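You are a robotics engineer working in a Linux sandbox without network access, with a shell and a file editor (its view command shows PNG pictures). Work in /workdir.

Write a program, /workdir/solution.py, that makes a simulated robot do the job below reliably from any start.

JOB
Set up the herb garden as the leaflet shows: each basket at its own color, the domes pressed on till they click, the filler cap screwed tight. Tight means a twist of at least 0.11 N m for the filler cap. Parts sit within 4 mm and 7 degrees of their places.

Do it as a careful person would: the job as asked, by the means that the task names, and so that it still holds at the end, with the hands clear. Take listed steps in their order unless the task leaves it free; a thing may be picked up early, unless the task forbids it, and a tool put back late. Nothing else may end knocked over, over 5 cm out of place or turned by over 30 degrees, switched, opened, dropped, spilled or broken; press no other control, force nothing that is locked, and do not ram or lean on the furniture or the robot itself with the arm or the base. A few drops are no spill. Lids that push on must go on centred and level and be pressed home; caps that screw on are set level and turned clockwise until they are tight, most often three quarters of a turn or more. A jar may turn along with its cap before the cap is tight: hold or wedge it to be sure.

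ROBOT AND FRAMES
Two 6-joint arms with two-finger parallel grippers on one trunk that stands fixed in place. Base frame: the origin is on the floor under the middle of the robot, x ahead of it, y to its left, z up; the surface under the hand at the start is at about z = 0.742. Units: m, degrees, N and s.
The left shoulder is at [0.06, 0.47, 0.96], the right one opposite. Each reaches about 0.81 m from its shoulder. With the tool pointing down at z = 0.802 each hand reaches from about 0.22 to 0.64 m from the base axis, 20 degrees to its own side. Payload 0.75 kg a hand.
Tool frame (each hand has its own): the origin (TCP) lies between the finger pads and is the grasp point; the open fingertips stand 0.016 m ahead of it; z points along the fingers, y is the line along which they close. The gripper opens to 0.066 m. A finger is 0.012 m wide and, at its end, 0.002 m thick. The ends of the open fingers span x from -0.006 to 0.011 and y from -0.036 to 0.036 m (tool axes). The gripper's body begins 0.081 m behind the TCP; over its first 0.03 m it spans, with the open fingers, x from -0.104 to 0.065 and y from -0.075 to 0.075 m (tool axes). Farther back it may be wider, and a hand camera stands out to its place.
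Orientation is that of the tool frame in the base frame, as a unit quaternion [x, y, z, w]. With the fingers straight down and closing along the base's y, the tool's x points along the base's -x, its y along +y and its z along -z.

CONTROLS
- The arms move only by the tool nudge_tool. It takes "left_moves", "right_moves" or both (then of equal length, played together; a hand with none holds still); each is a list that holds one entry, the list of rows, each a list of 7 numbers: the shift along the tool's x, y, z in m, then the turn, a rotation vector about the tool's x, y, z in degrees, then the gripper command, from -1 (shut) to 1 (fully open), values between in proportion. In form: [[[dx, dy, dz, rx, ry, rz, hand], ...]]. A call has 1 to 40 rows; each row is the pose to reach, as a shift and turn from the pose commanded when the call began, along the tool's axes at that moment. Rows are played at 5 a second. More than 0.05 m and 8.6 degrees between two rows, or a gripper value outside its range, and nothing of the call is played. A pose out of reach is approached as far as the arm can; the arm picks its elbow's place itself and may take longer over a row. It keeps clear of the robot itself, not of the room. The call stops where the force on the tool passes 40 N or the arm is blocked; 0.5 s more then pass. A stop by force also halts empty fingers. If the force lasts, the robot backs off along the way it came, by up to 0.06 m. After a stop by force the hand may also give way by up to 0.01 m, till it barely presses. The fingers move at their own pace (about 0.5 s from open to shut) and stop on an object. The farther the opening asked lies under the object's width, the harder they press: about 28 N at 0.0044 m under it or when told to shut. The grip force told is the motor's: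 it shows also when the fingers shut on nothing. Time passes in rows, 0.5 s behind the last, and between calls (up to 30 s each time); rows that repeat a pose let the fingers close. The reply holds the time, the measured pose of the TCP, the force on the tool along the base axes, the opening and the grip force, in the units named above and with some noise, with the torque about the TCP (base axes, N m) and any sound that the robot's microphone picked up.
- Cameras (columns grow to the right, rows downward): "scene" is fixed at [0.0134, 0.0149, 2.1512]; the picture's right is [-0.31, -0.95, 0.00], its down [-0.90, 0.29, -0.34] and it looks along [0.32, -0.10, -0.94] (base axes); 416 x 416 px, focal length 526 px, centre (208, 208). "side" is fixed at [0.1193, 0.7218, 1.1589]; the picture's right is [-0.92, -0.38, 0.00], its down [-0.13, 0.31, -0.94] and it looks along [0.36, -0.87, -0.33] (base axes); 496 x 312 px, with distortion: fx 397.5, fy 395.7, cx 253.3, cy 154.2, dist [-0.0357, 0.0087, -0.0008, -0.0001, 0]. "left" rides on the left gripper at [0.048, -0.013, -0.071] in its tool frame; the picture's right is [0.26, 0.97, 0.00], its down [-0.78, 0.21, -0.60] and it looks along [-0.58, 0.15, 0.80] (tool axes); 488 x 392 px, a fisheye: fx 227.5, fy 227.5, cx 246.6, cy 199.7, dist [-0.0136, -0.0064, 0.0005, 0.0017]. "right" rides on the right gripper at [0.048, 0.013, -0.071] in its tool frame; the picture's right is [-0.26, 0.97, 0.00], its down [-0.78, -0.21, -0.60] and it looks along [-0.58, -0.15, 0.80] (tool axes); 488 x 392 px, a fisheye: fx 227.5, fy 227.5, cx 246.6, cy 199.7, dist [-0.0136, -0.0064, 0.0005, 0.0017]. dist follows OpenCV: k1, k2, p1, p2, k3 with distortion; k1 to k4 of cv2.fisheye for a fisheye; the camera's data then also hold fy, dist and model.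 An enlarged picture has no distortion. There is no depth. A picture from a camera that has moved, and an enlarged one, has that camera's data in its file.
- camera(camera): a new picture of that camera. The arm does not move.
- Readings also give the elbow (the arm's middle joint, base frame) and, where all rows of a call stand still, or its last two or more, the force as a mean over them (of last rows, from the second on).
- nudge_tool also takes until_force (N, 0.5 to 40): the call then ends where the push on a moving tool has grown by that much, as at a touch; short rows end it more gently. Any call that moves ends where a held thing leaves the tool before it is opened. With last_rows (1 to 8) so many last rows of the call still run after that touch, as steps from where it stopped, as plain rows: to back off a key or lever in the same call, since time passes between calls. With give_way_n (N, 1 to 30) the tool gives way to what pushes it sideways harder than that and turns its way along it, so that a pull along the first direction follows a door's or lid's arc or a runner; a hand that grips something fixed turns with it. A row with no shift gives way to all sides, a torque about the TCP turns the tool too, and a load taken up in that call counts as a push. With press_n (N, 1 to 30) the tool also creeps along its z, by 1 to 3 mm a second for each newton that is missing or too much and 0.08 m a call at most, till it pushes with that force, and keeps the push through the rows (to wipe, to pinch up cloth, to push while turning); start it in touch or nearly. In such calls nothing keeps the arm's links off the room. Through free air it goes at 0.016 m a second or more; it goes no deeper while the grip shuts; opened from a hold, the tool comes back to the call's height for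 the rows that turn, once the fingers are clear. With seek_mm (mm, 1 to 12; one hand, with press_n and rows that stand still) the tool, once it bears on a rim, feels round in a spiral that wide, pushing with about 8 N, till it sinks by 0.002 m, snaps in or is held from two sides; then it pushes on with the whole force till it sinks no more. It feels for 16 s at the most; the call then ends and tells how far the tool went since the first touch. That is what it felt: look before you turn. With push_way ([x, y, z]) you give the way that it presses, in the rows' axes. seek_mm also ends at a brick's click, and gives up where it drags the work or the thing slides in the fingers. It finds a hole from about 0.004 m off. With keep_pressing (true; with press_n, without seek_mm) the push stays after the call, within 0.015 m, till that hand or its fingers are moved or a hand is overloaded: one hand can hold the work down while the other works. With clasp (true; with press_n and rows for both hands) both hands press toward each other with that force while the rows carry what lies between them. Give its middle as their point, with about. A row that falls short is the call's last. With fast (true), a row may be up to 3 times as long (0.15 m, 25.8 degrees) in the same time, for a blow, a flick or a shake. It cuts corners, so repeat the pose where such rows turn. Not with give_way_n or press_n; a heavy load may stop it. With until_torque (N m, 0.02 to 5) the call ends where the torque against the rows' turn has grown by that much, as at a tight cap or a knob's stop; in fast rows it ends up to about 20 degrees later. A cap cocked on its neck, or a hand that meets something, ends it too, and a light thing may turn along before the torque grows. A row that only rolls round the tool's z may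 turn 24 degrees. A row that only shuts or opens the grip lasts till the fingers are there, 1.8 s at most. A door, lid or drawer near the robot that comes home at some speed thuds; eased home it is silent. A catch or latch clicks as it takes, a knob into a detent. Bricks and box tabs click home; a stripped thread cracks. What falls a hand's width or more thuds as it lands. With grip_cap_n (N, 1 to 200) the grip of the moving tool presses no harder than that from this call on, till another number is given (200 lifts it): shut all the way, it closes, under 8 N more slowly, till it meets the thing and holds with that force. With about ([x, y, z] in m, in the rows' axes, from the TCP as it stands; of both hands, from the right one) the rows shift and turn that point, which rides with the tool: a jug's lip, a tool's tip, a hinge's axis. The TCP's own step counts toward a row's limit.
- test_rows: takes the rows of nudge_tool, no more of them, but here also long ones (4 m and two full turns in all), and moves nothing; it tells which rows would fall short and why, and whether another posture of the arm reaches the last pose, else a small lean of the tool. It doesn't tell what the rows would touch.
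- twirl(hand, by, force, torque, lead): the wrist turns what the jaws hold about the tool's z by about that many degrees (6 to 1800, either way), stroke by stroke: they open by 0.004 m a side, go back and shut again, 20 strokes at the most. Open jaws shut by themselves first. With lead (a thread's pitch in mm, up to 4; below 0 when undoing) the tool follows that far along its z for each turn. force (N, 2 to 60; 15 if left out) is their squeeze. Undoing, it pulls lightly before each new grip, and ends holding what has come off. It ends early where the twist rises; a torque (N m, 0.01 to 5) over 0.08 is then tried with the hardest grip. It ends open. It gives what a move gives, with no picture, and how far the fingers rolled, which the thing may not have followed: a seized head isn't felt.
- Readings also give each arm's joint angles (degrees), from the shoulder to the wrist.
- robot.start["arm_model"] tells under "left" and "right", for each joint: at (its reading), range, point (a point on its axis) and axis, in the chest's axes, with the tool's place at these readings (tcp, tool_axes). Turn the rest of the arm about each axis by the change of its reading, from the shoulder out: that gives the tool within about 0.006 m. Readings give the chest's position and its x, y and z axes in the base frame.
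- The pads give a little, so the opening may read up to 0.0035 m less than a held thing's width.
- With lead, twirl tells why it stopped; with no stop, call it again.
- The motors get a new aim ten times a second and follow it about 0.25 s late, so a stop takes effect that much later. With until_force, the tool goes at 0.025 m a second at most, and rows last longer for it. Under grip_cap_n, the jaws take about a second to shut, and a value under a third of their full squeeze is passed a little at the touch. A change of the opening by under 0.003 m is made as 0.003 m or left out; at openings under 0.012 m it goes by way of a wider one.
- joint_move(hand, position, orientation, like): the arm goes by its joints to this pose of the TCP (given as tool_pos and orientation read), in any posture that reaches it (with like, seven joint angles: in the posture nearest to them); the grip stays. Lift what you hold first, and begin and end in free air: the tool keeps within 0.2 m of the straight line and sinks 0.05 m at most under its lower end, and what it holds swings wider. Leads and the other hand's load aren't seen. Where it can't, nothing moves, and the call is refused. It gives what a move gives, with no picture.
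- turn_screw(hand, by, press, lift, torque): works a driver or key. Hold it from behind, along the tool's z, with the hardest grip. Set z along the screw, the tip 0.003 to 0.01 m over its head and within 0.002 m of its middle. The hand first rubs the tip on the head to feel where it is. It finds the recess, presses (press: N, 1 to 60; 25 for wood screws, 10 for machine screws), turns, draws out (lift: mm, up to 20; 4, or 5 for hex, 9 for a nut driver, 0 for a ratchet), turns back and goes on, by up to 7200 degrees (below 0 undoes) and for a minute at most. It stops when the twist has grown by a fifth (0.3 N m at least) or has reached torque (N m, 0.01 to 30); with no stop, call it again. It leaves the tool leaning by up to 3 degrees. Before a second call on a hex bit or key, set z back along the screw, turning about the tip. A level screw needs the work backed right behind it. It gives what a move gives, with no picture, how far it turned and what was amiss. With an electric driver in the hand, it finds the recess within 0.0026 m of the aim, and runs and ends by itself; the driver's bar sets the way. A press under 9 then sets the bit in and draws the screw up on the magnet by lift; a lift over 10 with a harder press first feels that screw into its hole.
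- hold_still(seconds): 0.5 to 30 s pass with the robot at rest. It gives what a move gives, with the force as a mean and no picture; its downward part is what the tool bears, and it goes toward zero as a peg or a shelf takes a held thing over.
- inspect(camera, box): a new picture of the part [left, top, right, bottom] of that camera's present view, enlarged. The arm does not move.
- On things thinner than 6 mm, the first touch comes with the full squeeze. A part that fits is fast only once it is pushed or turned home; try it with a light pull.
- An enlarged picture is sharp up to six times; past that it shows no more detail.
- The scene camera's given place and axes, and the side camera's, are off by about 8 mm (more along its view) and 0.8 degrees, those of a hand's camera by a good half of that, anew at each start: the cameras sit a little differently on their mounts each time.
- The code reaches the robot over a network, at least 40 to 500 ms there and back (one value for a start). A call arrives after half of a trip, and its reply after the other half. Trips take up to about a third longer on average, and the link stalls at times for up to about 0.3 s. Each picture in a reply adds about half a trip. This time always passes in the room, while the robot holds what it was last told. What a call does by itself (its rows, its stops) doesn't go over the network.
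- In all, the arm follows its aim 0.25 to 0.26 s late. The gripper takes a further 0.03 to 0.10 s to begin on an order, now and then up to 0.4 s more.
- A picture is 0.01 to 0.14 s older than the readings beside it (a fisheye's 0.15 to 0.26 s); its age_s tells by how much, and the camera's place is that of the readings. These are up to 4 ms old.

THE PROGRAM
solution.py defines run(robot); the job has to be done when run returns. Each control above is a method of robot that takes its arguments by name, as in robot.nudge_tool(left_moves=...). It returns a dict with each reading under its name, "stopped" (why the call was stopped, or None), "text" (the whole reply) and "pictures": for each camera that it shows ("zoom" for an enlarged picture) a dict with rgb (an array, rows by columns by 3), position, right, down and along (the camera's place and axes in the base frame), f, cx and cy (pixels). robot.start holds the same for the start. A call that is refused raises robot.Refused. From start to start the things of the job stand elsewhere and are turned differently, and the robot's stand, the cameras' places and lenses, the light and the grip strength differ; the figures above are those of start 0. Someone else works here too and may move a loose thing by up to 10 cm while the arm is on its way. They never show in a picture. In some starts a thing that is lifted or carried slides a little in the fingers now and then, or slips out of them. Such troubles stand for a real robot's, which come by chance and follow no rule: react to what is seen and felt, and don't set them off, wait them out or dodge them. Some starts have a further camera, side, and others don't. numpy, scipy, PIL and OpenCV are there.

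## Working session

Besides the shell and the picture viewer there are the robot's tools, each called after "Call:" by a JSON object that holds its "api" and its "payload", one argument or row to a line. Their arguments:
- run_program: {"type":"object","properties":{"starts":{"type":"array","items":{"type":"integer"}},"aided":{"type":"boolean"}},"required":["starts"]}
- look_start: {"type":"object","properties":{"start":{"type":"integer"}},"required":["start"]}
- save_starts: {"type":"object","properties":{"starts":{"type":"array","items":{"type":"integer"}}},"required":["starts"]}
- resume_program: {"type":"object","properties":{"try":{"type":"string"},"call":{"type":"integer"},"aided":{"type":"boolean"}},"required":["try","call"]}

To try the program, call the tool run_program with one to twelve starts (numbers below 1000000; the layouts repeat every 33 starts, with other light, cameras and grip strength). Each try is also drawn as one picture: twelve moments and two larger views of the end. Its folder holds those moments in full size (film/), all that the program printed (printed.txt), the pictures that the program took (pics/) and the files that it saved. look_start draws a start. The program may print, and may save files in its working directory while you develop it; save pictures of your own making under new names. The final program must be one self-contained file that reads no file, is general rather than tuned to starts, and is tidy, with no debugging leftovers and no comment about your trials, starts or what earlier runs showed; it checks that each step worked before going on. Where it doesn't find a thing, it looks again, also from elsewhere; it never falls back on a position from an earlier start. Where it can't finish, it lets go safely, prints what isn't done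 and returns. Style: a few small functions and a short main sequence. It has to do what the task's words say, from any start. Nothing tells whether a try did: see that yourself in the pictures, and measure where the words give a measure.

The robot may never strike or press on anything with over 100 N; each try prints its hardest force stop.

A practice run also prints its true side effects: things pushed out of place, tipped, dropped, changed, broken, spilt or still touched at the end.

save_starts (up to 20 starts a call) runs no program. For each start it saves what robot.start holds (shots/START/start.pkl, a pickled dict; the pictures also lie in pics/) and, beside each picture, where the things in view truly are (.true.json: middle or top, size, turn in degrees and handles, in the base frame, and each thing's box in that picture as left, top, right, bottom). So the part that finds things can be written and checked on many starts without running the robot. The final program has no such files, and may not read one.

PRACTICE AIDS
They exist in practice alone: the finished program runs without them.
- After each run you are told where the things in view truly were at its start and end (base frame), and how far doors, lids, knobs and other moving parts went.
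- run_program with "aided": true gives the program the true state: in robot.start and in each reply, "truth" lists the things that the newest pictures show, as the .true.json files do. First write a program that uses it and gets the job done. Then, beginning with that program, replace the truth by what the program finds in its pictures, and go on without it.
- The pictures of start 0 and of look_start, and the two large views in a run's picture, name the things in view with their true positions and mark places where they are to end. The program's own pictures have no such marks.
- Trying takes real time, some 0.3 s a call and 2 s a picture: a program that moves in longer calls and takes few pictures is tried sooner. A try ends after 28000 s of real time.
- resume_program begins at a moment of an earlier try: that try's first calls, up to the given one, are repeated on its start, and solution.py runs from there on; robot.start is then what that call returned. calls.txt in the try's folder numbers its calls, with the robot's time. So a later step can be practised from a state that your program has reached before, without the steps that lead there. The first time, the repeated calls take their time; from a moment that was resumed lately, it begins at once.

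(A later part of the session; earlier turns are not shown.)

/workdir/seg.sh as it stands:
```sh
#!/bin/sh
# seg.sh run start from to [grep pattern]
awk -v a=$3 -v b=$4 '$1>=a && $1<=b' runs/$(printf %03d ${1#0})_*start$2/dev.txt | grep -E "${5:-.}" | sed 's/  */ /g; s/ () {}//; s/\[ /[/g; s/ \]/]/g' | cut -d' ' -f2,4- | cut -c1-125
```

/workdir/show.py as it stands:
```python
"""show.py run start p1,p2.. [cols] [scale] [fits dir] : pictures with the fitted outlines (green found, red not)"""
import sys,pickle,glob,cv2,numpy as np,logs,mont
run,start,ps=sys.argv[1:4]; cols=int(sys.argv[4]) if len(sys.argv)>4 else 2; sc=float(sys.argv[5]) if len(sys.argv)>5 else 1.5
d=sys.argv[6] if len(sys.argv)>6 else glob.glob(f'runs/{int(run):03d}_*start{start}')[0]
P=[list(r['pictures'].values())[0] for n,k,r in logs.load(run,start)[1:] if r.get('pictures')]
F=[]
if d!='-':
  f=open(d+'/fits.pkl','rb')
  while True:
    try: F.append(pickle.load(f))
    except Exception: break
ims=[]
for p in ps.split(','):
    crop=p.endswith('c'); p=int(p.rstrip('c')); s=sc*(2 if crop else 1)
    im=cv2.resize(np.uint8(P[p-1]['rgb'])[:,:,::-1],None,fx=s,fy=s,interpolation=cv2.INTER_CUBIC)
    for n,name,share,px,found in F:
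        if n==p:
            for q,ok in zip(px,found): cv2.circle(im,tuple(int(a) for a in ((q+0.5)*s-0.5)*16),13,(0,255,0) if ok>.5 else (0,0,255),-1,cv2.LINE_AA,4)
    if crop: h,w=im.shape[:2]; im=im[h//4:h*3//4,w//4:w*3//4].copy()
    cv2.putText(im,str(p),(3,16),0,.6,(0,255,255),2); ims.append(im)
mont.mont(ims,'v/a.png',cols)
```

```bash
cd /workdir && for s in 55 57 59; do echo == $s; awk '/PLAN lamp/{f=1} f' runs/021_start$s/dev.txt | grep -E "PLAN|TROUBLE|LOWER" | head -50 | cut -c1-200; done
```

```text
== 55
 719 1210 p301 PLAN lamp [ 0.59 -0.38] right tilt -10 width 0.030600000000000002 stop None
 737 1244 p310  LOWER 35 beside 1.8 above 37.4 [ 2.1  0.1 29.8  8.1  6.1 -0.2] ()
 740 1247 p312  LOWER 35 beside 0.8 above 36.7 [ 1.4 -0.8 29.2  8.   6.1 -0. ] ()
 743 1250 p314  LOWER 35 beside 0.4 above 36.3 [-4.2 -0.4 30.2  7.3  0.3  0.4] ()
 746 1255 p316  LOWER 22 beside 2.5 above 27.4 [-2.6  0.3 26.6  0.7  0.6  0.5] (0,)
 750 1260 p318  LOWER 35 beside 0.8 above 37.9 [ 1.3  1.8 43.2 -7.7  6.   0.1] ()
 753 1264 p320  LOWER 35 beside 0.5 above 38.1 [ 1.6  2.4 43.4 -7.7  6.   0.2] ()
 756 1268 p322  LOWER 23 beside 1.9 above 28.4 [-0.5  0.8 27.4  1.1  1.   0.4] (0,)
 760 1273 p324  LOWER 34 beside 0.7 above 31.5 [ 1.1 -1.7 24.5  8.  -4.   0.4] ()
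 763 1277 p326  LOWER 22 beside 2.1 above 28.0 [-0.1  1.1 26.8  1.3  1.   0.3] (0,)
 767 1282 p328  LOWER 32 beside 0.7 above 31.9 [-1.2  1.1 31.8  0.  -0.1  0. ] ()
 770 1285 p330  LOWER 32 beside 1.0 above 32.2 [-1.6  0.2 32.2 -0.1 -0.4  0. ] ()
 773 1288 p332  LOWER 32 beside 0.6 above 32.5 [-0.7 -0.2 32.4  0.1 -0.3  0.1] ()
 776 1291 p334  LOWER 22 beside 3.6 above 29.2 [-2.1  2.4 22.6  7.9  0.8  0.8] (0,)
 780 1295 p336  LOWER 35 beside 0.8 above 36.3 [ 0.1 -1.  28.7  8.   7.2 -0.8] ()
 783 1298 p338  LOWER 35 beside 1.3 above 35.1 [ 2.5 -0.4 27.6  8.1  6.4  1. ] ()
 786 1302 p340  LOWER 35 beside 0.8 above 36.6 [ 1.7 -0.9 28.9  8.2  6.2  0.1] ()
 789 1306 p342  LOWER 22 beside 1.2 above 28.0 [-1.2  0.8 27.4  0.6  0.5 -1.1] (0,)
 790 1310 p342 TROUBLE it has shifted too far in the fingers
 813 1338 p355 PLAN lamp [ 0.29 -0.25] right tilt -10 width 0.030600000000000002 stop None
 830 1368 p364  LOWER 35 beside 2.2 above 36.5 [ 1.  -0.1 28.8  8.2  6.1  1.2] ()
 833 1371 p366  LOWER 35 beside 0.8 above 35.3 [ 2.5 -1.7 27.7  8.2  6.2  0. ] ()
 836 1373 p368  LOWER 35 beside 1.2 above 35.8 [ 2.  -1.3 28.2  8.1  6.5 -1. ] ()
 839 1378 p370  LOWER 22 beside 2.5 above 28.0 [-2.4  0.7 27.   1.   0.5  0. ] (0,)
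 843 1382 p372  LOWER 35 beside 0.9 above 35.8 [ 0.9  2.7 40.9 -8.   6.7 -0.5] ()
 846 1386 p374  LOWER 35 beside 1.5 above 36.0 [ 1.7  3.3 41.2 -8.   6.3  0.2] ()
 849 1389 p376  LOWER 35 beside 0.5 above 34.6 [ 2.5  2.7 39.9 -8.1  6.1  0.2] ()
 852 1393 p378  LOWER 22 beside 1.5 above 22.4 [-0.6  0.1 21.9  0.6  0.3  0.6] (0,)
 855 1396 p380  LOWER 5 beside 2.5 above 7.1 [-2.3  0.4  6.7  0.4  0.2 -0.1] (0,)
 858 1399 p382  LOWER 0 beside 2.1 above 2.6 [-2.2  0.4  1.2  1.7  0.2 -0.2] (1,)
 861 1401 p384  LOWER 0 beside 1.6 above 2.5 [-1.5  0.1  2.1  0.4 -0.   0.1] (2,)
 864 1404 p386  LOWER 0 beside 1.8 above 2.7 [-2.   0.4  1.   1.9 -0.3 -0.2] (3,)
 867 1407 p388  LOWER 0 beside 1.5 above 2.7 [-1.9  0.1  1.1  1.8 -0.4 -0.2] (5,)
 870 1409 p390  LOWER 0 beside 2.3 above 2.7 [-2.4  0.4  1.3  1.5 -0.5 -0.3] (8,)
 873 1412 p392  LOWER 0 beside 2.0 above 2.6 [-2.1 -0.3  0.9  2.  -0.1 -0.6] (12,)
 873 1412 p392 TROUBLE it does not go down
 896 1442 p405 PLAN lamp [ 0.29 -0.25] right tilt -20 width 0.030600000000000002 stop None
 913 1472 p414  LOWER 35 beside 1.0 above 35.5 [ 2.7 -0.9 27.7  8.5  5.6  0.9] ()
 916 1475 p416  LOWER 35 beside 0.3 above 36.2 [ 2.2 -1.4 28.5  8.2  5.7  0.9] ()
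 919 1479 p418  LOWER 22 beside 1.4 above 22.7 [-1.1 -0.8 22.7 -0.1  0.4 -0.7] (0,)
 922 1482 p420  LOWER 5 beside 1.9 above 6.2 [-2.1  0.5  5.9  0.2  0.3  0.1] (0,)
 925 1485 p422  LOWER 0 beside 2.5 above 2.4 [-2.   0.4  1.   1.7  0.  -0.2] (1,)
 928 1488 p424  LOWER 0 beside 1.2 above 2.5 [-0.2  0.6  1.8  0.8  0.6  0.3] (2,)
 931 1491 p426  LOWER 0 beside 1.2 above 2.5 [-1.2 -0.   1.8  0.9  0.   0.2] (3,)
 934 1494 p428  LOWER 0 beside 1.0 above 2.3 [-1.4  0.3  1.5  0.9 -0.3  0. ] (5,)
 937 1497 p430  LOWER 0 beside 1.9 above 2.3 [-2.   0.3  0.8  1.8 -0.4 -0.2] (8,)
 940 1500 p432  LOWER -0 beside 1.9 above 2.1 [-0.8 -0.6  0.2  2.2  0.3 -0. ] (12,)
 940 1500 p432 TROUBLE it does not go down
 963 1530 p445 PLAN lamp [ 0.32 -0.22] right tilt -20 width 0.030600000000000002 stop None
 974 1546 p450 TROUBLE it is not between the fingers
== 57
 670 1136 p268 PLAN lamp [ 0.58 -0.46] right tilt 0 width 0.030600000000000002 stop None
 688 1173 p277  LOWER 35 beside 0.5 above 34.7 [ 1.2 -1.1 27.2  8.   5.8  0.1] ()
 691 1177 p279  LOWER 22 beside 0.5 above 22.6 [-0.2 -0.5 22.6 -0.   0.2 -0.3] (0,)
 694 1181 p281  LOWER 5 beside 1.2 above 3.8 [-0.1 -1.1  3.9 -0.2  0.3 -0.2] (0,)
 697 1183 p283  LOWER 0 beside 0.6 above 2.1 [ 0.1 -0.5  2.1 -0.   0.2 -0.3] (1,)
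 700 1186 p285  LOWER -0 beside 1.5 above 2.4 [-0.8  1.1  2.1  0.4  0.2 -0. ] (2,)
 703 1189 p287  LOWER 0 beside 0.8 above 2.2 [-0.6  0.5  1.8  0.5  0.2 -0.1] (3,)
 706 1192 p289  LOWER 0 beside 0.6 above 2.3 [-1.   0.5  1.5  1.  -0.2 -0.6] (5,)
 709 1195 p291  LOWER 0 beside 1.1 above 2.2 [-0.6 -0.1  0.5  2.1  0.1 -0.5] (8,)
 712 1198 p293  LOWER 0 beside 2.5 above 2.1 [-1.2  0.5  0.6  1.8 -0.3 -0.5] (12,)
 712 1198 p293 TROUBLE it does not go down
 735 1228 p306 PLAN lamp [ 0.62 -0.48] right tilt -0 width 0.030600000000000002 stop None
 752 1258 p315  LOWER 35 beside 1.2 above 37.0 [-0.5 -1.2 29.6  7.7  5.9  0.1] ()
 755 1261 p317  LOWER 35 beside 0.8 above 36.2 [ 0.8 -1.  28.9  7.7  5.8  0. ] ()
 758 1264 p319  LOWER 35 beside 0.5 above 36.7 [ 1.  -1.7 29.4  7.7  5.8  0.1] ()
 761 1269 p321  LOWER 22 beside 2.2 above 29.0 [-2.5 -0.1 28.4  0.6  0.9 -0. ] (0,)
 765 1274 p323  LOWER 35 beside 0.8 above 37.5 [ 2.3  1.9 42.9 -8.1  6.1 -0.4] ()
 768 1277 p325  LOWER 35 beside 0.6 above 36.2 [ 2.   3.  41.4 -7.9  6.1  0. ] ()
 771 1281 p327  LOWER 22 beside 1.1 above 29.7 [-0.1  1.2 29.   0.6  0.8 -0. ] (0,)
 775 1286 p329  LOWER 35 beside 0.3 above 36.0 [-1.7 -1.5 28.7  7.7 -5.7 -0.1] ()
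 778 1289 p331  LOWER 22 beside 2.0 above 29.4 [-2.  -0.3 27.9  1.7  0.5  0.1] (0,)
 782 1294 p333  LOWER 32 beside 0.5 above 33.3 [-0.4 -0.3 33.1  0.2 -0.1 -0.1] ()
 785 1296 p335  LOWER 22 beside 2.5 above 30.1 [-2.   2.  23.1  8.6  0.5 -0.1] (0,)
 789 1301 p337  LOWER 35 beside 0.9 above 35.8 [ 0.7 -1.4 28.4  7.9  5.8  0.1] ()
 792 1304 p339  LOWER 35 beside 0.9 above 36.2 [ 0.7 -1.6 28.8  7.9  5.9  0.1] ()
 795 1307 p341  LOWER 35 beside 0.9 above 35.7 [ 0.8 -1.8 28.3  7.9  5.8  0.1] ()
 798 1311 p343  LOWER 22 beside 1.9 above 29.3 [-1.8  0.2 28.6  0.6  0.8  0. ] (0,)
 802 1316 p345  LOWER 33 beside 2.2 above 32.0 [11.7 -0.  36.8 -8.4  7.7  3. ] ()
 802 1316 p345 TROUBLE it has shifted too far in the fingers
 825 1346 p358 PLAN lamp [ 0.62 -0.48] right tilt -10 width 0.030600000000000002 stop None
 842 1377 p367  LOWER 35 beside 1.0 above 36.6 [ 0.3 -1.6 29.3  7.9  5.4 -0.1] ()
 845 1380 p369  LOWER 35 beside 0.9 above 37.4 [ 0.5 -1.4 29.8  8.1  5.9 -0. ] ()
 848 1382 p371  LOWER 35 beside 1.3 above 35.9 [ 0.7 -2.1 28.6  7.7  6.3 -0.1] ()
 851 1386 p373  LOWER 22 beside 0.3 above 22.8 [-0.4 -0.3 22.7  0.   0.3  0.1] (0,)
 854 1389 p375  LOWER 5 beside 1.0 above 7.6 [-1.1  0.1  7.4  0.1  0.4  0.1] (0,)
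 857 1391 p377  LOWER 0 beside 1.2 above 2.4 [-0.4  0.5  2.1  0.3  0.3  0.2] (1,)
 860 1394 p379  LOWER 0 beside 1.3 above 2.4 [-0.7  0.9  2.3  0.1 -0.1  0.2] (2,)
 863 1396 p381  LOWER 0 beside 1.0 above 2.6 [-0.7 -0.3  2.5  0.1  0.2  0.1] (3,)
 866 1399 p383  LOWER 0 beside 0.5 above 2.4 [-0.1  0.4  0.9  1.9  0.  -0.2] (5,)
 869 1401 p385  LOWER 0 beside 1.6 above 2.5 [-1.   0.3  0.9  1.8 -0.4 -0.5] (8,)
 872 1404 p387  LOWER 0 beside 1.5 above 2.7 [-2.7  0.6  1.   1.7 -1.3 -0.9] (12,)
 872 1404 p387 TROUBLE it does not go down
 895 1436 p400 PLAN lamp [ 0.29 -0.28] right tilt 0 width 0.030600000000000002 stop None
 912 1465 p409  LOWER 35 beside 1.1 above 35.6 [ 1.3 -0.5 28.4  7.6  5.8 -0.1] ()
 915 1468 p411  LOWER 35 beside 1.5 above 35.6 [ 0.4 -0.6 28.   8.1  6.1 -0. ] ()
 918 1471 p413  LOWER 35 beside 0.3 above 36.5 [ 1.1 -1.7 29.1  7.9  6.  -0. ] ()
 921 1475 p415  LOWER 22 beside 1.7 above 28.8 [-1.6 -0.2 28.4  0.4  0.5 -0.1] (0,)
 925 1479 p417  LOWER 34 beside 0.2 above 36.9 [ 5.6  2.3 42.3 -8.1  5.8  0.6] ()
 928 1484 p419  LOWER 22 beside 0.7 above 21.9 [-0.3 -0.6 22.  -0.2  0.2 -0.5] (0,)
 931 1487 p421  LOWER 4 beside 0.4 above 5.6 [-0.4 -0.3  5.7 -0.1 -0.1 -0.3] (0,)
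== 59
 635 1126 p247 PLAN lamp [ 0.67 -0.41] right tilt 20 width 0.030600000000000002 stop None
 654 1164 p256  LOWER 35 beside 1.0 above 35.0 [ 1.4 -1.  27.5  8.   5.6  0.8] ()
 657 1167 p258  LOWER 35 beside 0.6 above 36.7 [ 1.4 -1.7 29.1  8.1  6.2 -0.7] ()
 660 1171 p260  LOWER 22 beside 0.5 above 23.0 [ 0.7 -0.4 22.4  0.7  0.1  1.4] (0,)
 663 1174 p262  LOWER 5 beside 0.6 above 6.7 [0.4 0.2 6.5 0.3 0.  0.1] (0,)
 666 1177 p264  LOWER -0 beside 0.7 above 2.3 [-0.4  0.2  2.   0.3  0.6  0.2] (1,)
 669 1180 p266  LOWER -0 beside 0.8 above 2.2 [-0.5  0.5  1.9  0.3  0.5  0.1] (2,)
 672 1183 p268  LOWER -0 beside 0.9 above 2.2 [-0.7  0.3  1.8  0.4  0.7  0.2] (3,)
 675 1185 p270  LOWER -0 beside 1.3 above 2.2 [-1.2  0.4  1.4  0.8  0.9 -0.1] (5,)
 678 1188 p272  LOWER 0 beside 2.1 above 2.5 [-1.3 -0.2  0.2  2.6  1.4 -0.3] (8,)
 681 1191 p274  LOWER -0 beside 3.5 above 2.3 [-3.1  0.7  0.5  2.2  0.9 -0.5] (12,)
 681 1191 p274 TROUBLE it does not go down
 704 1218 p287 PLAN lamp [ 0.62 -0.3 ] right tilt 10 width 0.030600000000000002 stop None
 721 1249 p296  LOWER 35 beside 2.2 above 36.5 [ 1.1  0.  28.8  8.2  5.3 -0.4] ()
 724 1251 p298  LOWER 35 beside 0.4 above 36.0 [ 1.4 -1.3 28.4  8.1  5.6  0.1] ()
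 727 1256 p300  LOWER 22 beside 1.7 above 27.7 [-0.9 -0.5 26.4  1.6  0.3 -0.2] (0,)
 731 1260 p302  LOWER 35 beside 0.6 above 36.8 [-0.9  5.2 43.1 -8.7  3.3 -0.3] ()
 734 1265 p304  LOWER 22 beside 2.4 above 28.9 [ 0.1  2.5 28.2  0.6  0.8 -0.1] (0,)
 738 1270 p306  LOWER 35 beside 0.8 above 35.8 [-2.5 -1.1 28.4  7.8 -6.  -0. ] ()
 741 1272 p308  LOWER 35 beside 0.5 above 36.2 [-2.1 -1.5 28.9  7.7 -6.   0. ] ()
 744 1276 p310  LOWER 22 beside 1.0 above 22.4 [ 0.2  0.7 22.   0.4 -0.1 -0. ] (0,)
 747 1279 p312  LOWER 5 beside 0.5 above 3.2 [-0.2 -0.4  3.3 -0.1 -0.1 -0.1] (0,)
 750 1282 p314  LOWER 0 beside 1.7 above 2.6 [-1.5  1.1  1.9  0.8  0.1  0. ] (1,)
 753 1284 p316  LOWER 0 beside 1.8 above 2.7 [-1.4  1.   2.   0.8  0.3  0.2] (2,)
 756 1287 p318  LOWER 0 beside 2.2 above 2.9 [-1.5  0.8  2.4  0.6 -0.3  0.9] (3,)
 759 1290 p320  LOWER 0 beside 1.5 above 2.9 [-1.6  0.7  1.3  1.8  0.5 -0. ] (5,)
 762 1293 p322  LOWER 0 beside 3.0 above 3.1 [-1.1  0.8  1.4  2.   0.6  0.8] (8,)
 765 1296 p324  LOWER 0 beside 2.5 above 3.3 [-1.7  0.9  1.   2.3  2.3  0.1] (12,)
 765 1296 p324 TROUBLE it does not go down
 788 1323 p337 PLAN lamp [ 0.57 -0.33] right tilt 10 width 0.030600000000000002 stop None
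 805 1351 p346  LOWER 35 beside 1.3 above 35.6 [ 2.8 -0.6 28.   8.1  6.3  0.1] ()
 808 1354 p348  LOWER 35 beside 2.5 above 33.0 [ 3.  -2.4 25.5  7.9  6.3 -1.2] ()
 811 1356 p350  LOWER 35 beside 0.6 above 37.1 [ 2.4 -1.1 29.4  8.2  6.   0.8] ()
 814 1360 p352  LOWER 22 beside 1.3 above 28.9 [-0.2  0.9 28.   1.   0.8 -1. ] (0,)
 818 1366 p354  LOWER 35 beside 0.7 above 37.9 [ 3.   2.8 42.8 -7.5  5.8 -0.2] ()
 821 1370 p356  LOWER 22 beside 1.1 above 28.9 [-0.4  0.9 28.3  0.6  0.6  0.1] (0,)
 825 1374 p358  LOWER 35 beside 0.2 above 36.9 [-2.1 -1.6 29.3  8.1 -6.1 -0.2] ()
 828 1378 p360  LOWER 22 beside 0.5 above 22.2 [ 0.1 -0.4 22.   0.2  0.1  0.3] (0,)
 831 1381 p362  LOWER 5 beside 0.4 above 5.9 [-0.1 -0.4  5.6  0.3  0.   0.3] (0,)
 834 1384 p364  LOWER 0 beside 1.6 above 3.2 [-1.6 -0.2  2.8  0.4  0.4  0.1] (1,)
 837 1386 p366  LOWER 0 beside 1.8 above 3.2 [-1.7 -0.2  2.9  0.3  0.3  0.2] (2,)
 840 1388 p368  LOWER 0 beside 2.2 above 3.1 [-1.8  0.   2.7  0.3  0.9 -0.1] (3,)
 843 1391 p370  LOWER 0 beside 2.6 above 3.3 [-2.1  0.1  1.6  2.   1.1 -0. ] (5,)
 846 1394 p372  LOWER 0 beside 3.7 above 3.7 [-1.8  0.7  1.5  2.4  2.3  0.1] (8,)
 849 1397 p374  LOWER 0 beside 3.5 above 3.7 [-2.8  0.1  1.1  3.   2.  -0.5] (12,)
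 849 1397 p374 TROUBLE it does not go down
 872 1424 p387 PLAN lamp [ 0.57 -0.33] right tilt 10 width 0.030600000000000002 stop None
 889 1454 p396  LOWER 35 beside 1.6 above 36.7 [ 1.7 -0.4 29.   8.2  5.8  0.8] ()
 892 1457 p398  LOWER 35 beside 0.5 above 35.3 [ 2.4 -1.4 27.6  8.2  5.9  0.3] ()
 895 1462 p400  LOWER 22 beside 2.4 above 29.0 [-2.1  1.5 28.1  0.9  1.  -0.9] (0,)
```

```bash
cd /workdir && cat low.sh x2.py; cat src/l_look.py src/n_finish.py
```

```text
#!/bin/sh
# low.sh run start : compact insertion story
grep -E "LOWER|PLACED|TROUBLE" runs/$(printf %03d $1)_*start$2/dev.txt | awk '/LOWER/{printf "%s:%s/%s ", $5,$7,$9} /PLACED/{print "=>",$1,$3,$5,$6} /TROUBLE/{print}' | grep -E "${3:-.}"

def _try(bench, arm, seat, lean, back, over, off, side=1):
    part, depth = arm.load, arm.load.kind.depth
    across = unit((arm.tool.T[:3, 1]) * (1, 1, 0)); way = cross(across, Z)
    if way @ (seat.T - arm.foot)[:3, 3] * side < 0: way, across = -way, -across
    def at(shift, height, tilt):
        S = seat.T
        return pose(S[:3, 3] + (shift + off[0]) * MM * way + off[1] * MM * across + height * MM * Z, -across * tilt * DEG) @ pose(turn=S[:3, :3])
    drop = 16 * np.sin(lean * DEG)
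    for _ in range(3):
        if lower(bench, arm, at(-back, 0, lean), depth + (3.5 + drop) * MM)[0] < 100: 
            if np.hypot(*(part.T - at(-back, 0, lean))[:2, 3]) < 1.2 * MM: break
    before = part.local.copy()
    path = [at(-back, 1.5, lean), at(over, -0.5, lean), at(over, -3, lean / 2), at(0, -6, 0)] if lean else [at(-back, 0, 0), at(over, -3, 0), at(0, -6, 0)]
    arm.follow(arm.aim(raised(np.array(path), depth) @ inv(part.local)), 0.25, push=0)
    F = _NOW['r'][arm.name + '_wrist_force']
    watch(bench, arm)
    b, a = misfit(part, seat.T)
    log('TRY', lean, back, over, off, side, 'beside %.1f above %.1f' % (b / MM, a / MM), 'turn %.0f' % (np.linalg.norm(rotvec(inv(before) @ part.local)) / DEG), F, 'IN' if a < 7.5 * MM else 'no', 'w %.1f' % (arm.width / MM))
    arm.rise(0.014); watch(bench, arm)
    return np.arccos(np.clip(part.local[:3, 2] @ inv(arm.hold.T)[:3, 2], -1, 1)) / DEG

def _run(robot):
    bench = _load(robot, '/workdir/runs/018_start45', 461)
    basket = left_to_right(bench.baskets.values())[2]
    dome = left_to_right([d for d in bench.domes if d.parent is bench.table])[0]
    seat = Seat(basket, (0, 0, 39), above=2)
    offs = [(0, 0), (1, 0), (0, 1), (-1, 0), (0, -1), (0, 0)]
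    for squeeze, variants in ((10, [(14, 2.5, 1.5), (8, 2, 1.5), (0, 1.5, 1.5)]), (4, [(0, 0, 0), (12, 2.5, 1.5)])):
        DOME.squeeze = squeeze
        for v in variants:
            for off in offs:
                while not any(a.load for a in bench.arms):
                    dome.tried = []
                    arm, grip, hold, stop = plan(bench, dome, seat.T)
                    take(bench, arm, dome, grip, hold)
                    if stop is not None: set_down(bench, arm, stop)
                    else: bring(bench, arm, seat)
                if _try(bench, arm, seat, *v, off) > 25: free_hands(bench)
        free_hands(bench)


# ---------------------------------------------------------------- looking around

def views(bench, arm, spots):
    """Pictures with a target before the fingers, from those spots that the arm can get to. A spot is the target,
    the heading from the way out from the shoulder, the tool's tilt and its distance."""
    if not any(other.load for other in bench.arms):
        call_up(bench, arm)
    for target, heading, tilt, distance in spots:
        out = target - arm.foot[:3, 3]
        T = pose(target, Z * (np.arctan2(out[1], out[0]) + arm.side * heading * DEG)) @ pose(turn=Y * (180 - tilt) * DEG)
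        T = arm.lifted(T @ pose(distance * np.array([0.2, 0, -1])), 0, 0.56)
        if within_limits(arm.aim(T), 3 * DEG) and bench.hand_room(T, OPEN, bench.things()) > 0.02:
            arm.opening = OPEN
            travel(bench, arm, T)
            yield arm.shoot()


def calibrate(bench, arm):
    """Learns the arm's errors from views of the parts in several postures."""
    parts, oriented = bench.known(bench.leaflet), False
    if not parts:
        raise Trouble('the scene camera does not show the parts')
    far = parts[0].T[:3, 3]
    near = np.array([0.38, 0.3 * arm.side, far[2]])
    for view in views(bench, arm, ((far, 0, 0, 0.24), (near, 0, 0, 0.2), (near, 70, -15, 0.16), (far, 50, 20, 0.2),
                                   (far, -30, 25, 0.18))):
        oriented = oriented or bench.orient(view, parts)
        for part in bench.known():
            if oriented and np.linalg.norm((part.T - view.T)[:3, 3]) < 0.42:
                bench.observe(view, part)
    if not oriented:
        raise Trouble(f'the {arm.name} camera does not show the parts')


def sweep(bench, parts):
    """Looks over the table with the hands' cameras till all of these parts are found."""
    places = ((0.3, 0.58), (0.55, 0.55), (0.6, 0.25), (0.45, 0.05), (0.24, 0.15), (0.26, 0.35))
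    pictures = (view for posture in ((0, -10, 0.24), (60, -25, 0.16)) for arm in bench.arms[::-1] for view in views(
        bench, arm, [(np.array([x, y * arm.side, bench.table.T[2, 3]]), *posture) for x, y in places]))
    while (missing := [part for part in parts if not part.located]) and (view := next(pictures, None)):
        bench.find([view], missing)
    if missing:
        raise Trouble('no camera shows the ' + ' or the '.join(part.name for part in missing))


def look_around(bench):
    for arm in bench.arms:
        arm.reset()
        arm.rise(max(1.03 - arm.tool.T[2, 3], 0.01))
    call_up(bench, None)
    overview = bench.overview()
    bench.find(overview, bench.parts)
    for arm in bench.arms:
        calibrate(bench, arm)
    bench.find(overview, [part for part in bench.parts if not part.located])
    sweep(bench, [part for part in bench.parts if part is not bench.leaflet])
    bench.map_table(overview)


def seen_in(bench, view, parts):
    return [part for part in dict.fromkeys(parts) if bench.observe(view, part)]


def look(bench, arm, *parts):
    """Takes a picture with the hand's camera; returns those of the parts that it finds there."""
    return seen_in(bench, arm.shoot(), parts)


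def look_on(bench, arm, target, radius):
    """Sets the free hand to watch a place from the side."""
    for view in islice(views(bench, arm, [(target, heading, 60, 0.32) for heading in (-45, -25, 0)]), 1):
        arm.gaze = view.around(target, radius)


def garden(bench):
    """The tank and all that is built on it."""
    parts = [bench.tank]
    for holder in parts:
        parts += [part for part in bench.parts if part.parent is holder]
    return parts


def from_above(bench, part, radius):
    """An enlarged picture of what lies around the part, with both arms out of the way."""
    call_up(bench, None)
    return bench.scene.zoom(*bench.scene.shoot().around(part.middle, radius))


def find_garden(bench):
    """Makes sure of where the garden stands; it may have been pushed."""
    view, parts = from_above(bench, bench.tank, 0.3), garden(bench)
    if not seen_in(bench, view, [part for part in parts if part in (bench.tank, bench.deck)]):
        bench.tank.slide(50, 15)
        if not bench.orient(view, parts):
            raise Trouble('the tank does not show')


def shows(bench, part):
    """Looks at a part of the garden from several sides and tells whether it is there."""
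    arm = min(bench.arms, key=lambda arm: np.linalg.norm(part.middle - arm.foot[:3, 3]))
    seen = [part in seen_in(bench, view, garden(bench))
            for view in views(bench, arm, [(part.middle, heading, 35, 0.09) for heading in (-35, 0, 35)])]
    return 2 * sum(seen) > len(seen)


def label_colours(bench):
    """The colours of the deck's labels, hole by hole."""
    def hue(logs):
        return unit(logs - logs.mean(-1, keepdims=True))
    view = from_above(bench, bench.deck, 0.2)
    bench.observe(view, bench.deck)
    spots = np.array([[(x + u, v, DECK_TOP) for u in range(-18, 19, 2) for v in range(-49, -39)] for x, _ in HOLES])
    labels = hue(np.log(view.sample(view.pixels(apply(bench.deck.T, spots * MM))).mean(1) + 8))
    baskets = hue(np.array([(COLOURS[name][0], 0, COLOURS[name][1]) for name in bench.baskets]))
    return [list(bench.baskets)[k] for k in linear_sum_assignment(labels @ baskets.T, maximize=True)[1]]


# ---------------------------------------------------------------- screwing and pressing

PITCH, TIGHT, JOINT_DRAG = 3 * MM, 0.11, 0.075
PRODS = grips((0, 0, 33), 0, tilts=range(-30, 51, 10))


def best_stroke(bench, cap):
    """The arm and the holds on the cap, in clockwise order, of the longest easy stroke."""
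    tools, costs = options(bench, cap, cap.T, 0.02)
    best = (0, None, None)
    for a, g, first in np.ndindex(costs.shape):
        order = (first - np.arange(15)) % len(ROUND)
        smooth = np.abs(np.diff(bench.arms[a].aim(tools[g, order]), axis=0)).max(1) < 35 * DEG
        count = np.cumprod((costs[a, g, order] < costs.min() + 5) & np.r_[True, smooth]).sum()
        count -= 1 - count % 2
        if count > 1:
            merit = (count - 1) / (3 + costs[a, g, order[:count]].mean())
            best = max(best, (merit, bench.arms[a], inv(cap.T) @ tools[g, order[:count]]), key=itemgetter(0))
    if not best[0]:
        raise Trouble('no arm can turn it')
    return best[1:]


def stroke(arm, cap, holds, squeeze):
    """Grips the cap, turns it piece by piece while bearing down, and goes back with open fingers. The stroke ends
    where two pieces running meet the twist of a tight cap; returns for each piece whether it did."""
    arm.grip(0, squeeze)
    firm = []
    for k in range(2, len(holds), 2):
        arm.follow(arm.aim(raised(cap.T @ holds[k - 1:k + 1], -k * PITCH / len(ROUND))), 0.7, push=4)
        firm.append(arm.torque > JOINT_DRAG - TIGHT * arm.tool.T[2, 2])
        if sum(firm[-2:]) == 2:
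            break
    arm.grip(arm.width + 2 * SPARE)
    arm.follow(arm.aim(cap.T @ holds[k::-1]), 1, push=0)
    return firm


def screw(bench, cap, seat):
    """Turns the cap, stroke by stroke, till it is down on the deck and withstands the twist."""
    arm, holds = best_stroke(bench, cap)
    reach_for(bench, arm, cap, holds[0], cap.kind.grips[0].width)
    firm = []
    while len(firm) < 2 * len(ROUND):
        firm += stroke(arm, cap, holds, cap.kind.squeeze if len(firm) < 1.2 * len(ROUND) else 28)
        bench.tank.slide(1.5, 0.7)
        cap.loosen(spread((0.3, 0.3, 1), 0.5))
        if cap not in look(bench, arm, *garden(bench)) or not seat.holds(cap):
            raise Trouble('it does not show on the neck')
        if sum(firm[-2:]) == 2 and cap.local[2, 3] < (DECK_TOP + 2) * MM:
            return arm.rise(0.04)
        arm.line(cap.T @ holds[0], push=0)
    raise Trouble('it does not get tight')


def press(bench, dome, seat):
    """Presses on the dome's top with the shut fingers, harder and harder till it clicks."""
    if bench.link.clicks:
        return
    tools, costs = options(bench, dome, seat.T, 0.02, PRODS)
    a, g, k = cheapest(costs)
    arm, hold = bench.arms[a], inv(dome.T) @ tools[g, k]
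    tips = apply(hold, gripper_dots(0))
    hold[:3, 3] += 32 * MM * Z - tips[tips[:, 2] < tips[:, 2].min() + 0.5 * MM].mean(0)
    dome.tried.append(PRODS[g])
    call_up(bench, arm)
    travel(bench, arm, arm.above(dome.T @ hold, 0.02))
    if dome not in look(bench, arm, *garden(bench)):
        raise Trouble('it does not show on the basket')
    arm.opening, push = 3 * MM, 6
    arm.line(raised(dome.T @ hold, 5 * MM))
    arm.line(dome.T @ hold, push=3)
    arm.line(pose((seat.T - dome.T)[:3, 3]) @ dome.T @ hold, push=push)
    while not bench.link.clicks and arm.push < 31 and push < 50:
        push += min(9, 34 - arm.push)
        arm.line(arm.tool.T, push=push)
    arm.rise(0.02)
    arm.opening = OPEN
    arm.rise(0.02)
    dome.loosen(spread((0.5, 0.5, 2), 2))
    look(bench, arm, *garden(bench))
    if not bench.link.clicks:
        raise Trouble('it did not click')
```

```bash
cd /workdir && cat > sw.py <<'E'
import sys,glob,re,collections
# swoop statistics: per part, list of tries until in
D={'pump':8,'deck':6.5,'filler':3,'sponge':47,'dome':11,'post':36,'lamp':26}
st=collections.defaultdict(list)
for run in sys.argv[1:]:
  for d in sorted(glob.glob('runs/%03d_*'%int(run))):
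    part=None; n=0; inside=False
    for l in open(d+'/dev.txt'):
        w=l.split()
        if 'PLAN' in l:
            if n and not inside: st[part].append('x%d'%n)
            part=w[4] if w[4] in D else 'basket'; n=0; inside=False; dep=D.get(part,36)+(2 if part=='lamp' and int(run)<22 else 0)
        elif 'LOWER' in l and l.strip().endswith('(0,)') and not inside:
            n+=1; goal=float(w[4]); ab=float(w[8])
            if ab-goal<2.7: inside=True; st[part].append(str(n))
for k,v in st.items(): print(k,' '.join(v))
E
python3 sw.py 20 21
```

```text
pump 1 3 1 4 x14 1 6 8 3 1 4 1 x14 4 1 2 1
deck 2 1 2 4 x4 4 2 2 3 2 3 3 2 3 1
filler 1 1 1 1 1 2 4 3 1 2 1 1 1 1 1
basket 1 1 1 1 1 1 1 1 1 1 1 1 1 1 1 1 1 1 1 1 2 1 1 1 1 1 1 1 1 1 1 1 1 1 1 1 1 1 1 1 1 1 1 1 1 1 1 1 1 1 1 1 1 1 1 1 1 1 1 1 1 1 1 1 1 1 1 1 1 1 1 1 1 1 1
sponge 1 1 1 1 1 1 1 1 1 1 1 1 1 1 1 1 1 1 1 1 1 1 1 1 1 1 1 1 1 1 1 1 1 1 1 1 1 1 1 1 1 1 1 1 1 1 1 1 1 1 1 1 1 1 1 1 1 1 1 1 1 1 1 1 1 1 1 1 1 1 1 1 1 1 1
dome 1 1 1 1 1 1 1 1 1 1 1 1 6 1 1 1 1 1 4 1 1 1 1 1 1 1 3 1 1 1 2 1 1 2 1 5 1 1 1 1 2 1 1 2 1 1 1 2 1 1 1 1 1 1 1 1 2 1 1 1 1 1 1 1 1 1 1 1 1
post 2 3 3 2 2 2 2 2 2 1 2 2 2
lamp 1 1 1 1 1 1 x5 2 1 1 1 x5 1 2 1 1 1 3 3 4 1 x5 3 3 1 1 1 2 1 1 2 1 1 2 2 1
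```

```bash
cd /workdir && grep -E "PLAN|TROUBLE|LOWER" runs/021_start58/dev.txt | awk '/PLAN deck/{exit} 1' | grep -E "PLAN|TROUBLE|\(0,\)" | cut -c1-120 | head -30; for s in 54 55 57 60; do echo == $s; awk '/PLAN post/{f=1} /PLAN lamp/{exit} f' runs/021_start$s/dev.txt | grep -E "PLAN|TROUBLE|LOWER|PLACED" | cut -c1-110; done
```

```text
  35   74 p18 PLAN pump [ 0.41 -0.23] right tilt -0 width 0.04 stop [ 0.36 -0.05]
  49  104 p23 PLAN pump [ 0.36 -0.05] left tilt 20 width 0.04 stop None
  70  136 p32  LOWER 2 beside 0.8 above 9.1 [-0.7 -0.   9.  -0.2  0.3 -0.8] (0,)
  79  147 p37  LOWER 2 beside 4.0 above 10.1 [ 0.1  3.6  9.9  1.2 -0.4 -0.1] (0,)
  92  157 p45  LOWER 2 beside 3.1 above 9.8 [-1.4  2.5  9.8  0.8 -0.2 -0.5] (0,)
  99  163 p49  LOWER 2 beside 2.6 above 9.9 [ 0.5  2.4  9.7  0.8 -0.5 -0. ] (0,)
 106  170 p53  LOWER 2 beside 3.5 above 9.6 [ 1.9  2.7  9.6  0.6 -0.1 -0.6] (0,)
 113  176 p57  LOWER 2 beside 2.9 above 9.7 [ 0.5  2.7  9.5  0.9 -0.4 -0.3] (0,)
 120  182 p61  LOWER 2 beside 3.8 above 10.4 [ 1.3  3.9 10.2  1.5 -0.5 -0.2] (0,)
 133  192 p69  LOWER 2 beside 4.1 above 9.5 [-0.4  3.4  9.4  0.4 -0.3 -0.2] (0,)
 146  202 p77  LOWER 2 beside 3.8 above 9.6 [ 1.9  4.   9.5  1.  -0.4 -0.1] (0,)
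 159  212 p85  LOWER 2 beside 2.9 above 9.6 [ 0.2  3.   9.5  0.8 -0.5  0.1] (0,)
 172  222 p93  LOWER 2 beside 3.2 above 9.6 [ 1.1  1.9  9.5  1.  -0.3  0.2] (0,)
 182  230 p99  LOWER 2 beside 3.5 above 10.0 [ 0.8  4.7  9.9  1.3 -0.3  0.3] (0,)
 189  236 p103  LOWER 2 beside 1.0 above 9.0 [-1.7 -0.3  8.8 -0.3  0.7 -0.8] (0,)
 202  246 p111  LOWER 2 beside 2.1 above 10.4 [ 3.7  0.6 10.3  0.5 -0.4 -0.2] (0,)
 203  248 p111 TROUBLE it does not go in
 226  274 p124 PLAN pump [0.58 0.16] left tilt 20 width 0.01 stop None
 242  299 p131  LOWER 2 beside 3.0 above 9.2 [ 0.3  2.6  9.1  0.7 -0.1 -0.1] (0,)
 257  315 p140  LOWER 2 beside 2.6 above 8.8 [ 0.6  1.9  8.8  0.7 -0.1 -0.2] (0,)
 264  321 p144  LOWER 2 beside 2.3 above 5.0 [ 1.1  1.6  4.2  4.3 -2.4 -3.1] (0,)
 274  330 p150  LOWER 2 beside 1.0 above 0.9 [ 1.   0.5  0.7  0.3 -0.6  0.1] (0,)
== 54
 674 1192 p273 PLAN post [ 0.38 -0.41] right tilt 0 width 0.022 stop [ 0.36 -0.  ]
 688 1217 p278 PLAN post [0.36 0.  ] right tilt 21 width 0.022 stop None
 709 1249 p289  LOWER 43 beside 2.7 above 43.5 [-10.5   9.6  40.6  -9.   -6.9   0.3] ()
 712 1252 p291  LOWER 43 beside 3.6 above 43.2 [-8.4  9.8 41.  -9.2 -4.9  0.7] ()
 715 1256 p293  LOWER 43 beside 4.1 above 44.5 [-6.6 11.4 40.8 -9.3 -9.1  0.9] ()
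 718 1262 p295  LOWER 30 beside 0.3 above 35.2 [ 0.3  0.2 35.2 -0.   0.2  0.5] (0,)
 722 1268 p297  LOWER 43 beside 0.4 above 43.1 [ -7.  -10.2  40.3   8.8  -6.9   0.6] ()
 725 1272 p299  LOWER 30 beside 0.3 above 30.0 [-0.5 -0.7 30.   0.5 -0.3  0.2] (0,)
 728 1276 p301  LOWER 13 beside 0.3 above 13.2 [-0.3 -0.  13.1  0.1 -0.4  0.2] (0,)
 731 1279 p303  LOWER 0 beside 1.4 above 0.3 [-0.1  0.2  0.2  0.4 -0.3 -2.3] (1,)
 734 1283 p304 PLACED post [-0.8  0.5 -0.8  0.6 -0.4 -1.2]
== 55
 661 1123 p271 PLAN post [ 0.33 -0.47] right tilt -0 width 0.022 stop [ 0.27 -0.05]
 677 1151 p277 PLAN post [ 0.27 -0.05] right tilt 20 width 0.022 stop None
 694 1178 p286  LOWER 43 beside 5.8 above 44.0 [-9.9 12.  41.8 -8.6 -4.8 -0.8] ()
 697 1181 p288  LOWER 43 beside 1.6 above 44.2 [-8.1 11.8 41.4 -8.8 -6.9 -0.4] ()
 700 1184 p290  LOWER 43 beside 1.8 above 45.3 [-9.  10.7 42.6 -8.7 -6.5  0.6] ()
 703 1190 p292  LOWER 30 beside 2.5 above 36.2 [-0.9  2.1 36.1 -0.1 -0.2 -1.3] (0,)
 707 1195 p294  LOWER 43 beside 0.6 above 43.1 [ -7.  -10.2  40.3   8.9  -6.9   0.2] ()
 710 1200 p296  LOWER 30 beside 2.4 above 30.1 [-0.2 -0.8 29.7  0.2 -1.9  2.3] (0,)
 713 1202 p298  LOWER 13 beside 0.3 above 13.0 [ 0.8  0.2 12.9 -0.1  0.5 -0.1] (0,)
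 716 1205 p300  LOWER 0 beside 0.4 above 0.6 [-0.4  0.2  0.6 -0.1 -0.1 -0.2] (1,)
 719 1210 p301 PLACED post [-1.9  2.4 -1.8  2.   0.3  3. ]
== 57
 608 1042 p235 PLAN post [ 0.29 -0.53] right tilt -10 width 0.022 stop [0.29 0.02]
 622 1068 p240 PLAN post [0.29 0.03] right tilt 20 width 0.022 stop None
 639 1097 p249  LOWER 43 beside 0.8 above 44.4 [-7.   9.5 41.6 -8.3 -6.9  0.3] ()
 642 1100 p251  LOWER 43 beside 1.2 above 45.3 [-8.7 10.8 42.4 -9.  -6.8  0.3] ()
 645 1104 p253  LOWER 43 beside 1.4 above 44.9 [-8.5 11.  42.2 -8.9 -6.7  0.6] ()
 648 1109 p255  LOWER 30 beside 3.6 above 35.7 [-1.2  2.5 35.7  0.2  0.5 -1.3] (0,)
 652 1115 p257  LOWER 43 beside 2.2 above 44.7 [ -9.7 -10.3  42.    8.7  -6.7   0.1] ()
 655 1118 p259  LOWER 43 beside 1.5 above 43.5 [ -8.5 -10.8  40.7   8.3  -7.1   0. ] ()
 658 1121 p261  LOWER 43 beside 0.7 above 44.5 [ -8.2 -10.6  41.6   9.1  -6.8   0.2] ()
 661 1125 p263  LOWER 30 beside 0.3 above 28.3 [ 0.  -0.1 28.3  0.2 -0.   0.1] (0,)
 664 1128 p265  LOWER 11 beside 0.1 above 11.3 [-0.2  0.2 11.2 -0.2 -0.1  0.2] (0,)
 667 1132 p267  LOWER -0 beside 1.4 above -0.1 [ 0.1  0.3 -0.2 -0.1 -0.7 -2.5] (1,)
 670 1136 p268 PLACED post [ 0.   0.6 -1.5 -0.1 -0.4 -2.5]
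== 60
 572 1008 p222 PLAN post [ 0.46 -0.5 ] right tilt 20 width 0.022 stop None
 590 1048 p231  LOWER 43 beside 1.3 above 44.7 [-8.5  9.6 41.4 -9.1 -8.   1.1] ()
 593 1051 p233  LOWER 43 beside 0.7 above 45.2 [-7.9 10.3 42.3 -9.1 -6.8 -0.5] ()
 596 1054 p235  LOWER 43 beside 0.4 above 43.9 [-7.5  9.9 41.  -8.9 -7.1 -0.1] ()
 599 1061 p237  LOWER 30 beside 1.8 above 35.7 [-1.8  1.3 35.7  0.5 -0.  -0.9] (0,)
 603 1066 p239  LOWER 43 beside 1.3 above 44.1 [ -7.6 -11.1  41.2   8.6  -7.2   0.4] ()
 606 1070 p241  LOWER 43 beside 0.5 above 44.5 [ -7.4 -10.6  41.6   9.   -7.2   0.2] ()
 609 1075 p243  LOWER 30 beside 0.7 above 30.8 [-0.8  0.2 30.8  0.3 -0.3 -1.5] (0,)
 612 1078 p245  LOWER 13 beside 2.8 above 17.1 [ 0.5 -0.2 16.8 -0.1 -1.5  0.6] (0,)
 615 1081 p247  LOWER 0 beside 1.6 above 0.4 [ 0.3  0.4  0.2  0.6  0.9 -0.4] (1,)
 618 1086 p248 PLACED post [-0.8  1.  -0.7  1.4  0.3 -2.4]
```

```bash
cd /workdir && ./seg.sh 21 58 60 106 "LOWER|fit|line" | head -70; python3 shw.py 2 1.6 21:58:35,21:58:36,21:58:37,21:58:38
```

```text
60 p27 line left miss [1.26 0.95 1.34] [0.01 0. 0.36] F [6.2, -11.9, -4.1] w 50.0 0
61 p28 fit left pump 0.94 61 m 1.47 [0. 0.2 0.5 0. -0. -0.]
64 p29 fit left pump 0.96 61 m 1.58 [1.4 0.5 0.1 0.4 -0.3 0.2]
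64 p29 fit left tank 0.94 85 m 1.49 [0.1 -0.3 0.1 -0.1 -0. 0.]
66 p30 fit left pump 0.96 62 m 1.59 [-0.1 0.3 0. 0.5 0.1 0.1]
66 p30 fit left tank 0.83 27 m 1.18 [-0.2 -0.6 -0.1 -0. -0. 0.1]
67 p30 line left miss [0.91 1.43 0.64] [-0.18 -0.24 0.18] F [2.0, -0.7, 2.2] w 39.0 None
68 p31 fit left pump 0.92 66 m 1.52 [0.8 -0.9 -0.1 -1.2 -0.9 -0.3]
68 p31 fit left tank 0.97 24 m 1.29 [-0.4 -0.1 -0. -0.1 0.1 -0.]
68 p31 LOWER 12 beside 0.8 above 12.7 [-0.5 -0.1 12.4 -0.8 -1. -0.1] ()
69 p31 line left miss [0.51 0.39 7.02] [0.41 -0.35 -0.78] F [-5.5, 3.6, 11.1] w 39.0 0
70 p32 fit left pump 0.96 66 m 1.52 [0.3 -0.4 0.1 -0.5 -0.1 -0.2]
70 p32 fit left tank 0.92 24 m 1.32 [0.1 0.1 -0. -0.1 0. -0.1]
70 p32 LOWER 2 beside 0.8 above 9.1 [-0.7 -0. 9. -0.2 0.3 -0.8] (0,)
74 p33 line left miss [0.51 0.4 -0.37] [-0.11 -0.07 -0.01] F [1.8, -0.8, 2.9] w 39.0 None
75 p34 fit left pump 0.95 66 m 1.54 [0.3 -0.1 0.1 -0.1 -0.3 -0.1]
75 p34 fit left tank 0.93 24 m 1.18 [-0.3 -0.3 -0.2 -0.1 -0. 0.1]
76 p35 fit right tank 0.72 119 m 1.56 [0.2 -0.8 -0.3 -0.3 -0.3 0.1]
76 p35 fit right pump 0.53 16 m -0.06 [-0.2 0.2 0.5 -0. 0. -0.]
76 p35 LOWER 12 beside 0.6 above 11.6 [-0.4 0.7 11.5 0.1 -0.3 -0.1] ()
77 p35 line left miss [3.11 -0.97 7.81] [-0.63 -0.81 -0.21] F [0.2, -0.3, 8.1] w 39.0 0
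78 p36 fit left pump 0.96 66 m 1.49 [0.2 -0.1 0.2 0.1 -0.2 -0.]
78 p36 fit left tank 0.89 24 m 1.22 [0.2 0.2 0.2 0. 0.1 -0.1]
79 p37 fit right tank 0.73 118 m 1.57 [-0. -0.1 0. -0.1 -0.2 0.2]
79 p37 fit right pump 0.34 13 m -0.69 [-0.1 0. 0.4 0.1 0. -0.]
79 p37 LOWER 2 beside 4.0 above 10.1 [0.1 3.6 9.9 1.2 -0.4 -0.1] (0,)
81 p37 line left miss [0.82 0.25 0.14] [-0.09 -0.2 0.04] F [-8.8, 9.3, -0.3] w 39.0 None
82 p38 fit left pump 0.98 66 m 1.54 [0.2 -0.1 0.1 0.1 -0.1 -0.1]
82 p38 fit left tank 0.89 24 m 1.24 [0.1 -0.2 -0. -0. 0.1 0.]
83 p39 fit right tank 0.72 119 m 1.56 [-0.1 -0.1 0.1 -0. -0.1 0.1]
83 p39 fit right pump 0.49 15 m -0.22 [-0.1 0.2 -0.1 -0.1 0. 0.]
83 p39 LOWER 12 beside 1.3 above 12.1 [-0.7 1.2 12.1 0.3 -0.1 -0.1] ()
84 p39 line left miss [0.99 0.09 -0.62] [0.03 -0.03 -0.12] F [-6.7, 7.4, 0.7] w 39.0 None
85 p40 fit left pump 0.97 66 m 1.53 [0.1 -0. 0. 0. -0. -0.1]
85 p40 fit left tank 0.93 24 m 1.27 [-0.2 0.1 -0. -0.1 0.1 0.]
86 p41 fit right tank 0.79 119 m 1.57 [-2.6 -0.3 -0.1 -0. 0.2 -0.8]
86 p41 fit right pump 0.24 16 m -1.08 [-0.1 0.2 0.1 -0.1 -0. 0.]
86 p41 LOWER 12 beside 1.4 above 11.4 [1.3 0.3 11.3 0.1 -0.1 0.7] ()
87 p41 line left miss [1.28 1.42 1.51] [-0.14 -0.1 0.36] F [12.1, -11.9, -5.2] w 39.0 None
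88 p42 fit left pump 0.96 66 m 1.55 [-0.2 0.1 -0. -0. 0.3 -0.3]
88 p42 fit left tank 0.88 26 m 1.26 [1.4 -0.2 -0.2 0. -0.2 0.4]
89 p43 fit right tank 0.73 120 m 1.56 [-0.1 -0.2 -0. -0.1 0. 0.2]
89 p43 fit right pump 0.48 15 m -0.41 [0.2 -0.2 -0.2 0. -0. -0.]
89 p43 LOWER 12 beside 2.4 above 13.5 [-3.2 1.7 13.4 0.2 0.3 -0.6] ()
90 p43 line left miss [1.89 0.26 7.84] [-0.39 -0.72 -0.2] F [-2.5, 2.0, 7.4] w 39.0 0
91 p44 fit left pump 0.97 66 m 1.51 [-0.1 0.1 -0.2 -0.1 0.1 -0.2]
91 p44 fit left tank 0.97 24 m 1.29 [0.5 0.1 0.1 0. 0.1 -0.]
92 p45 fit right tank 0.78 119 m 1.55 [-0.1 -0.1 -0.1 -0. -0. 0.2]
92 p45 fit right pump 0.54 14 m -0.38 [-0.1 0.1 0.1 -0. 0. 0.]
92 p45 LOWER 2 beside 3.1 above 9.8 [-1.4 2.5 9.8 0.8 -0.2 -0.5] (0,)
94 p45 line left miss [0.23 -0.09 2.24] [-0.35 -0.24 0.02] F [-6.3, 7.2, 1.4] w 39.0 None
95 p46 fit left pump 0.96 66 m 1.54 [0.2 -0.1 0.1 0. -0.2 0.1]
95 p46 fit left tank 0.98 24 m 1.27 [0.2 -0.2 0. 0. 0.1 0.]
96 p47 fit right tank 0.80 120 m 1.57 [-0.1 -0.1 -0. -0. -0. 0.1]
96 p47 fit right pump 0.30 18 m -0.85 [-0.1 0.1 0.1 -0. -0. 0.]
96 p47 LOWER 12 beside 0.5 above 14.5 [0.1 0.6 14.4 0.4 -0.5 0.1] ()
97 p47 line left miss [1.8 -0.95 7.74] [-0.52 -0.45 -0.03] F [-0.2, 0.0, 7.6] w 39.0 0
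98 p48 fit left pump 0.98 66 m 1.51 [0.1 -0. -0.1 -0.1 -0.2 0.1]
98 p48 fit left tank 0.91 25 m 1.29 [0.2 -0. 0. 0. 0. -0.]
99 p49 fit right tank 0.74 120 m 1.57 [-0.2 -0.1 -0. -0. -0. 0.1]
99 p49 fit right pump 0.70 13 m -0.30 [0. -0.1 0.3 0.1 0. -0.1]
99 p49 LOWER 2 beside 2.6 above 9.9 [0.5 2.4 9.7 0.8 -0.5 -0.] (0,)
101 p49 line left miss [-0.3 -0.4 -1.21] [0.23 0.07 0.2] F [1.5, -2.6, 1.1] w 39.0 None
102 p50 fit left pump 0.96 66 m 1.53 [0.1 0. 0. 0. -0. 0.2]
102 p50 fit left tank 1.00 24 m 1.28 [-0.1 -0. 0. -0. 0.1 -0.]
103 p51 fit right tank 0.79 119 m 1.58 [-0.1 -0.2 -0.1 0. -0.1 0.1]
103 p51 fit right pump 0.54 14 m -0.34 [-0.1 0.2 -0.2 -0.2 -0. 0.1]
103 p51 LOWER 12 beside 0.3 above 10.5 [0.4 -0. 10.4 -0.1 0.1 0.4] ()
104 p51 line left miss [1.25 -2.57 8.05] [-0.44 -0.52 -0.22] F [-3.4, 2.6, 7.2] w 39.0 0
105 p52 fit left pump 0.98 67 m 1.50 [-0.3 0.1 -0.3 -0.3 0.2 -0.3]Traceback (most recent call last):
  File "/workdir/shw.py", line 6, in <module>
    run,start,ps=a.split(':'); d=glob.glob(f'runs/{int(run):03d}_*start{start}')[0]
    ^^^^^^^^^^^^
ValueError: too many values to unpack (expected 3)
```

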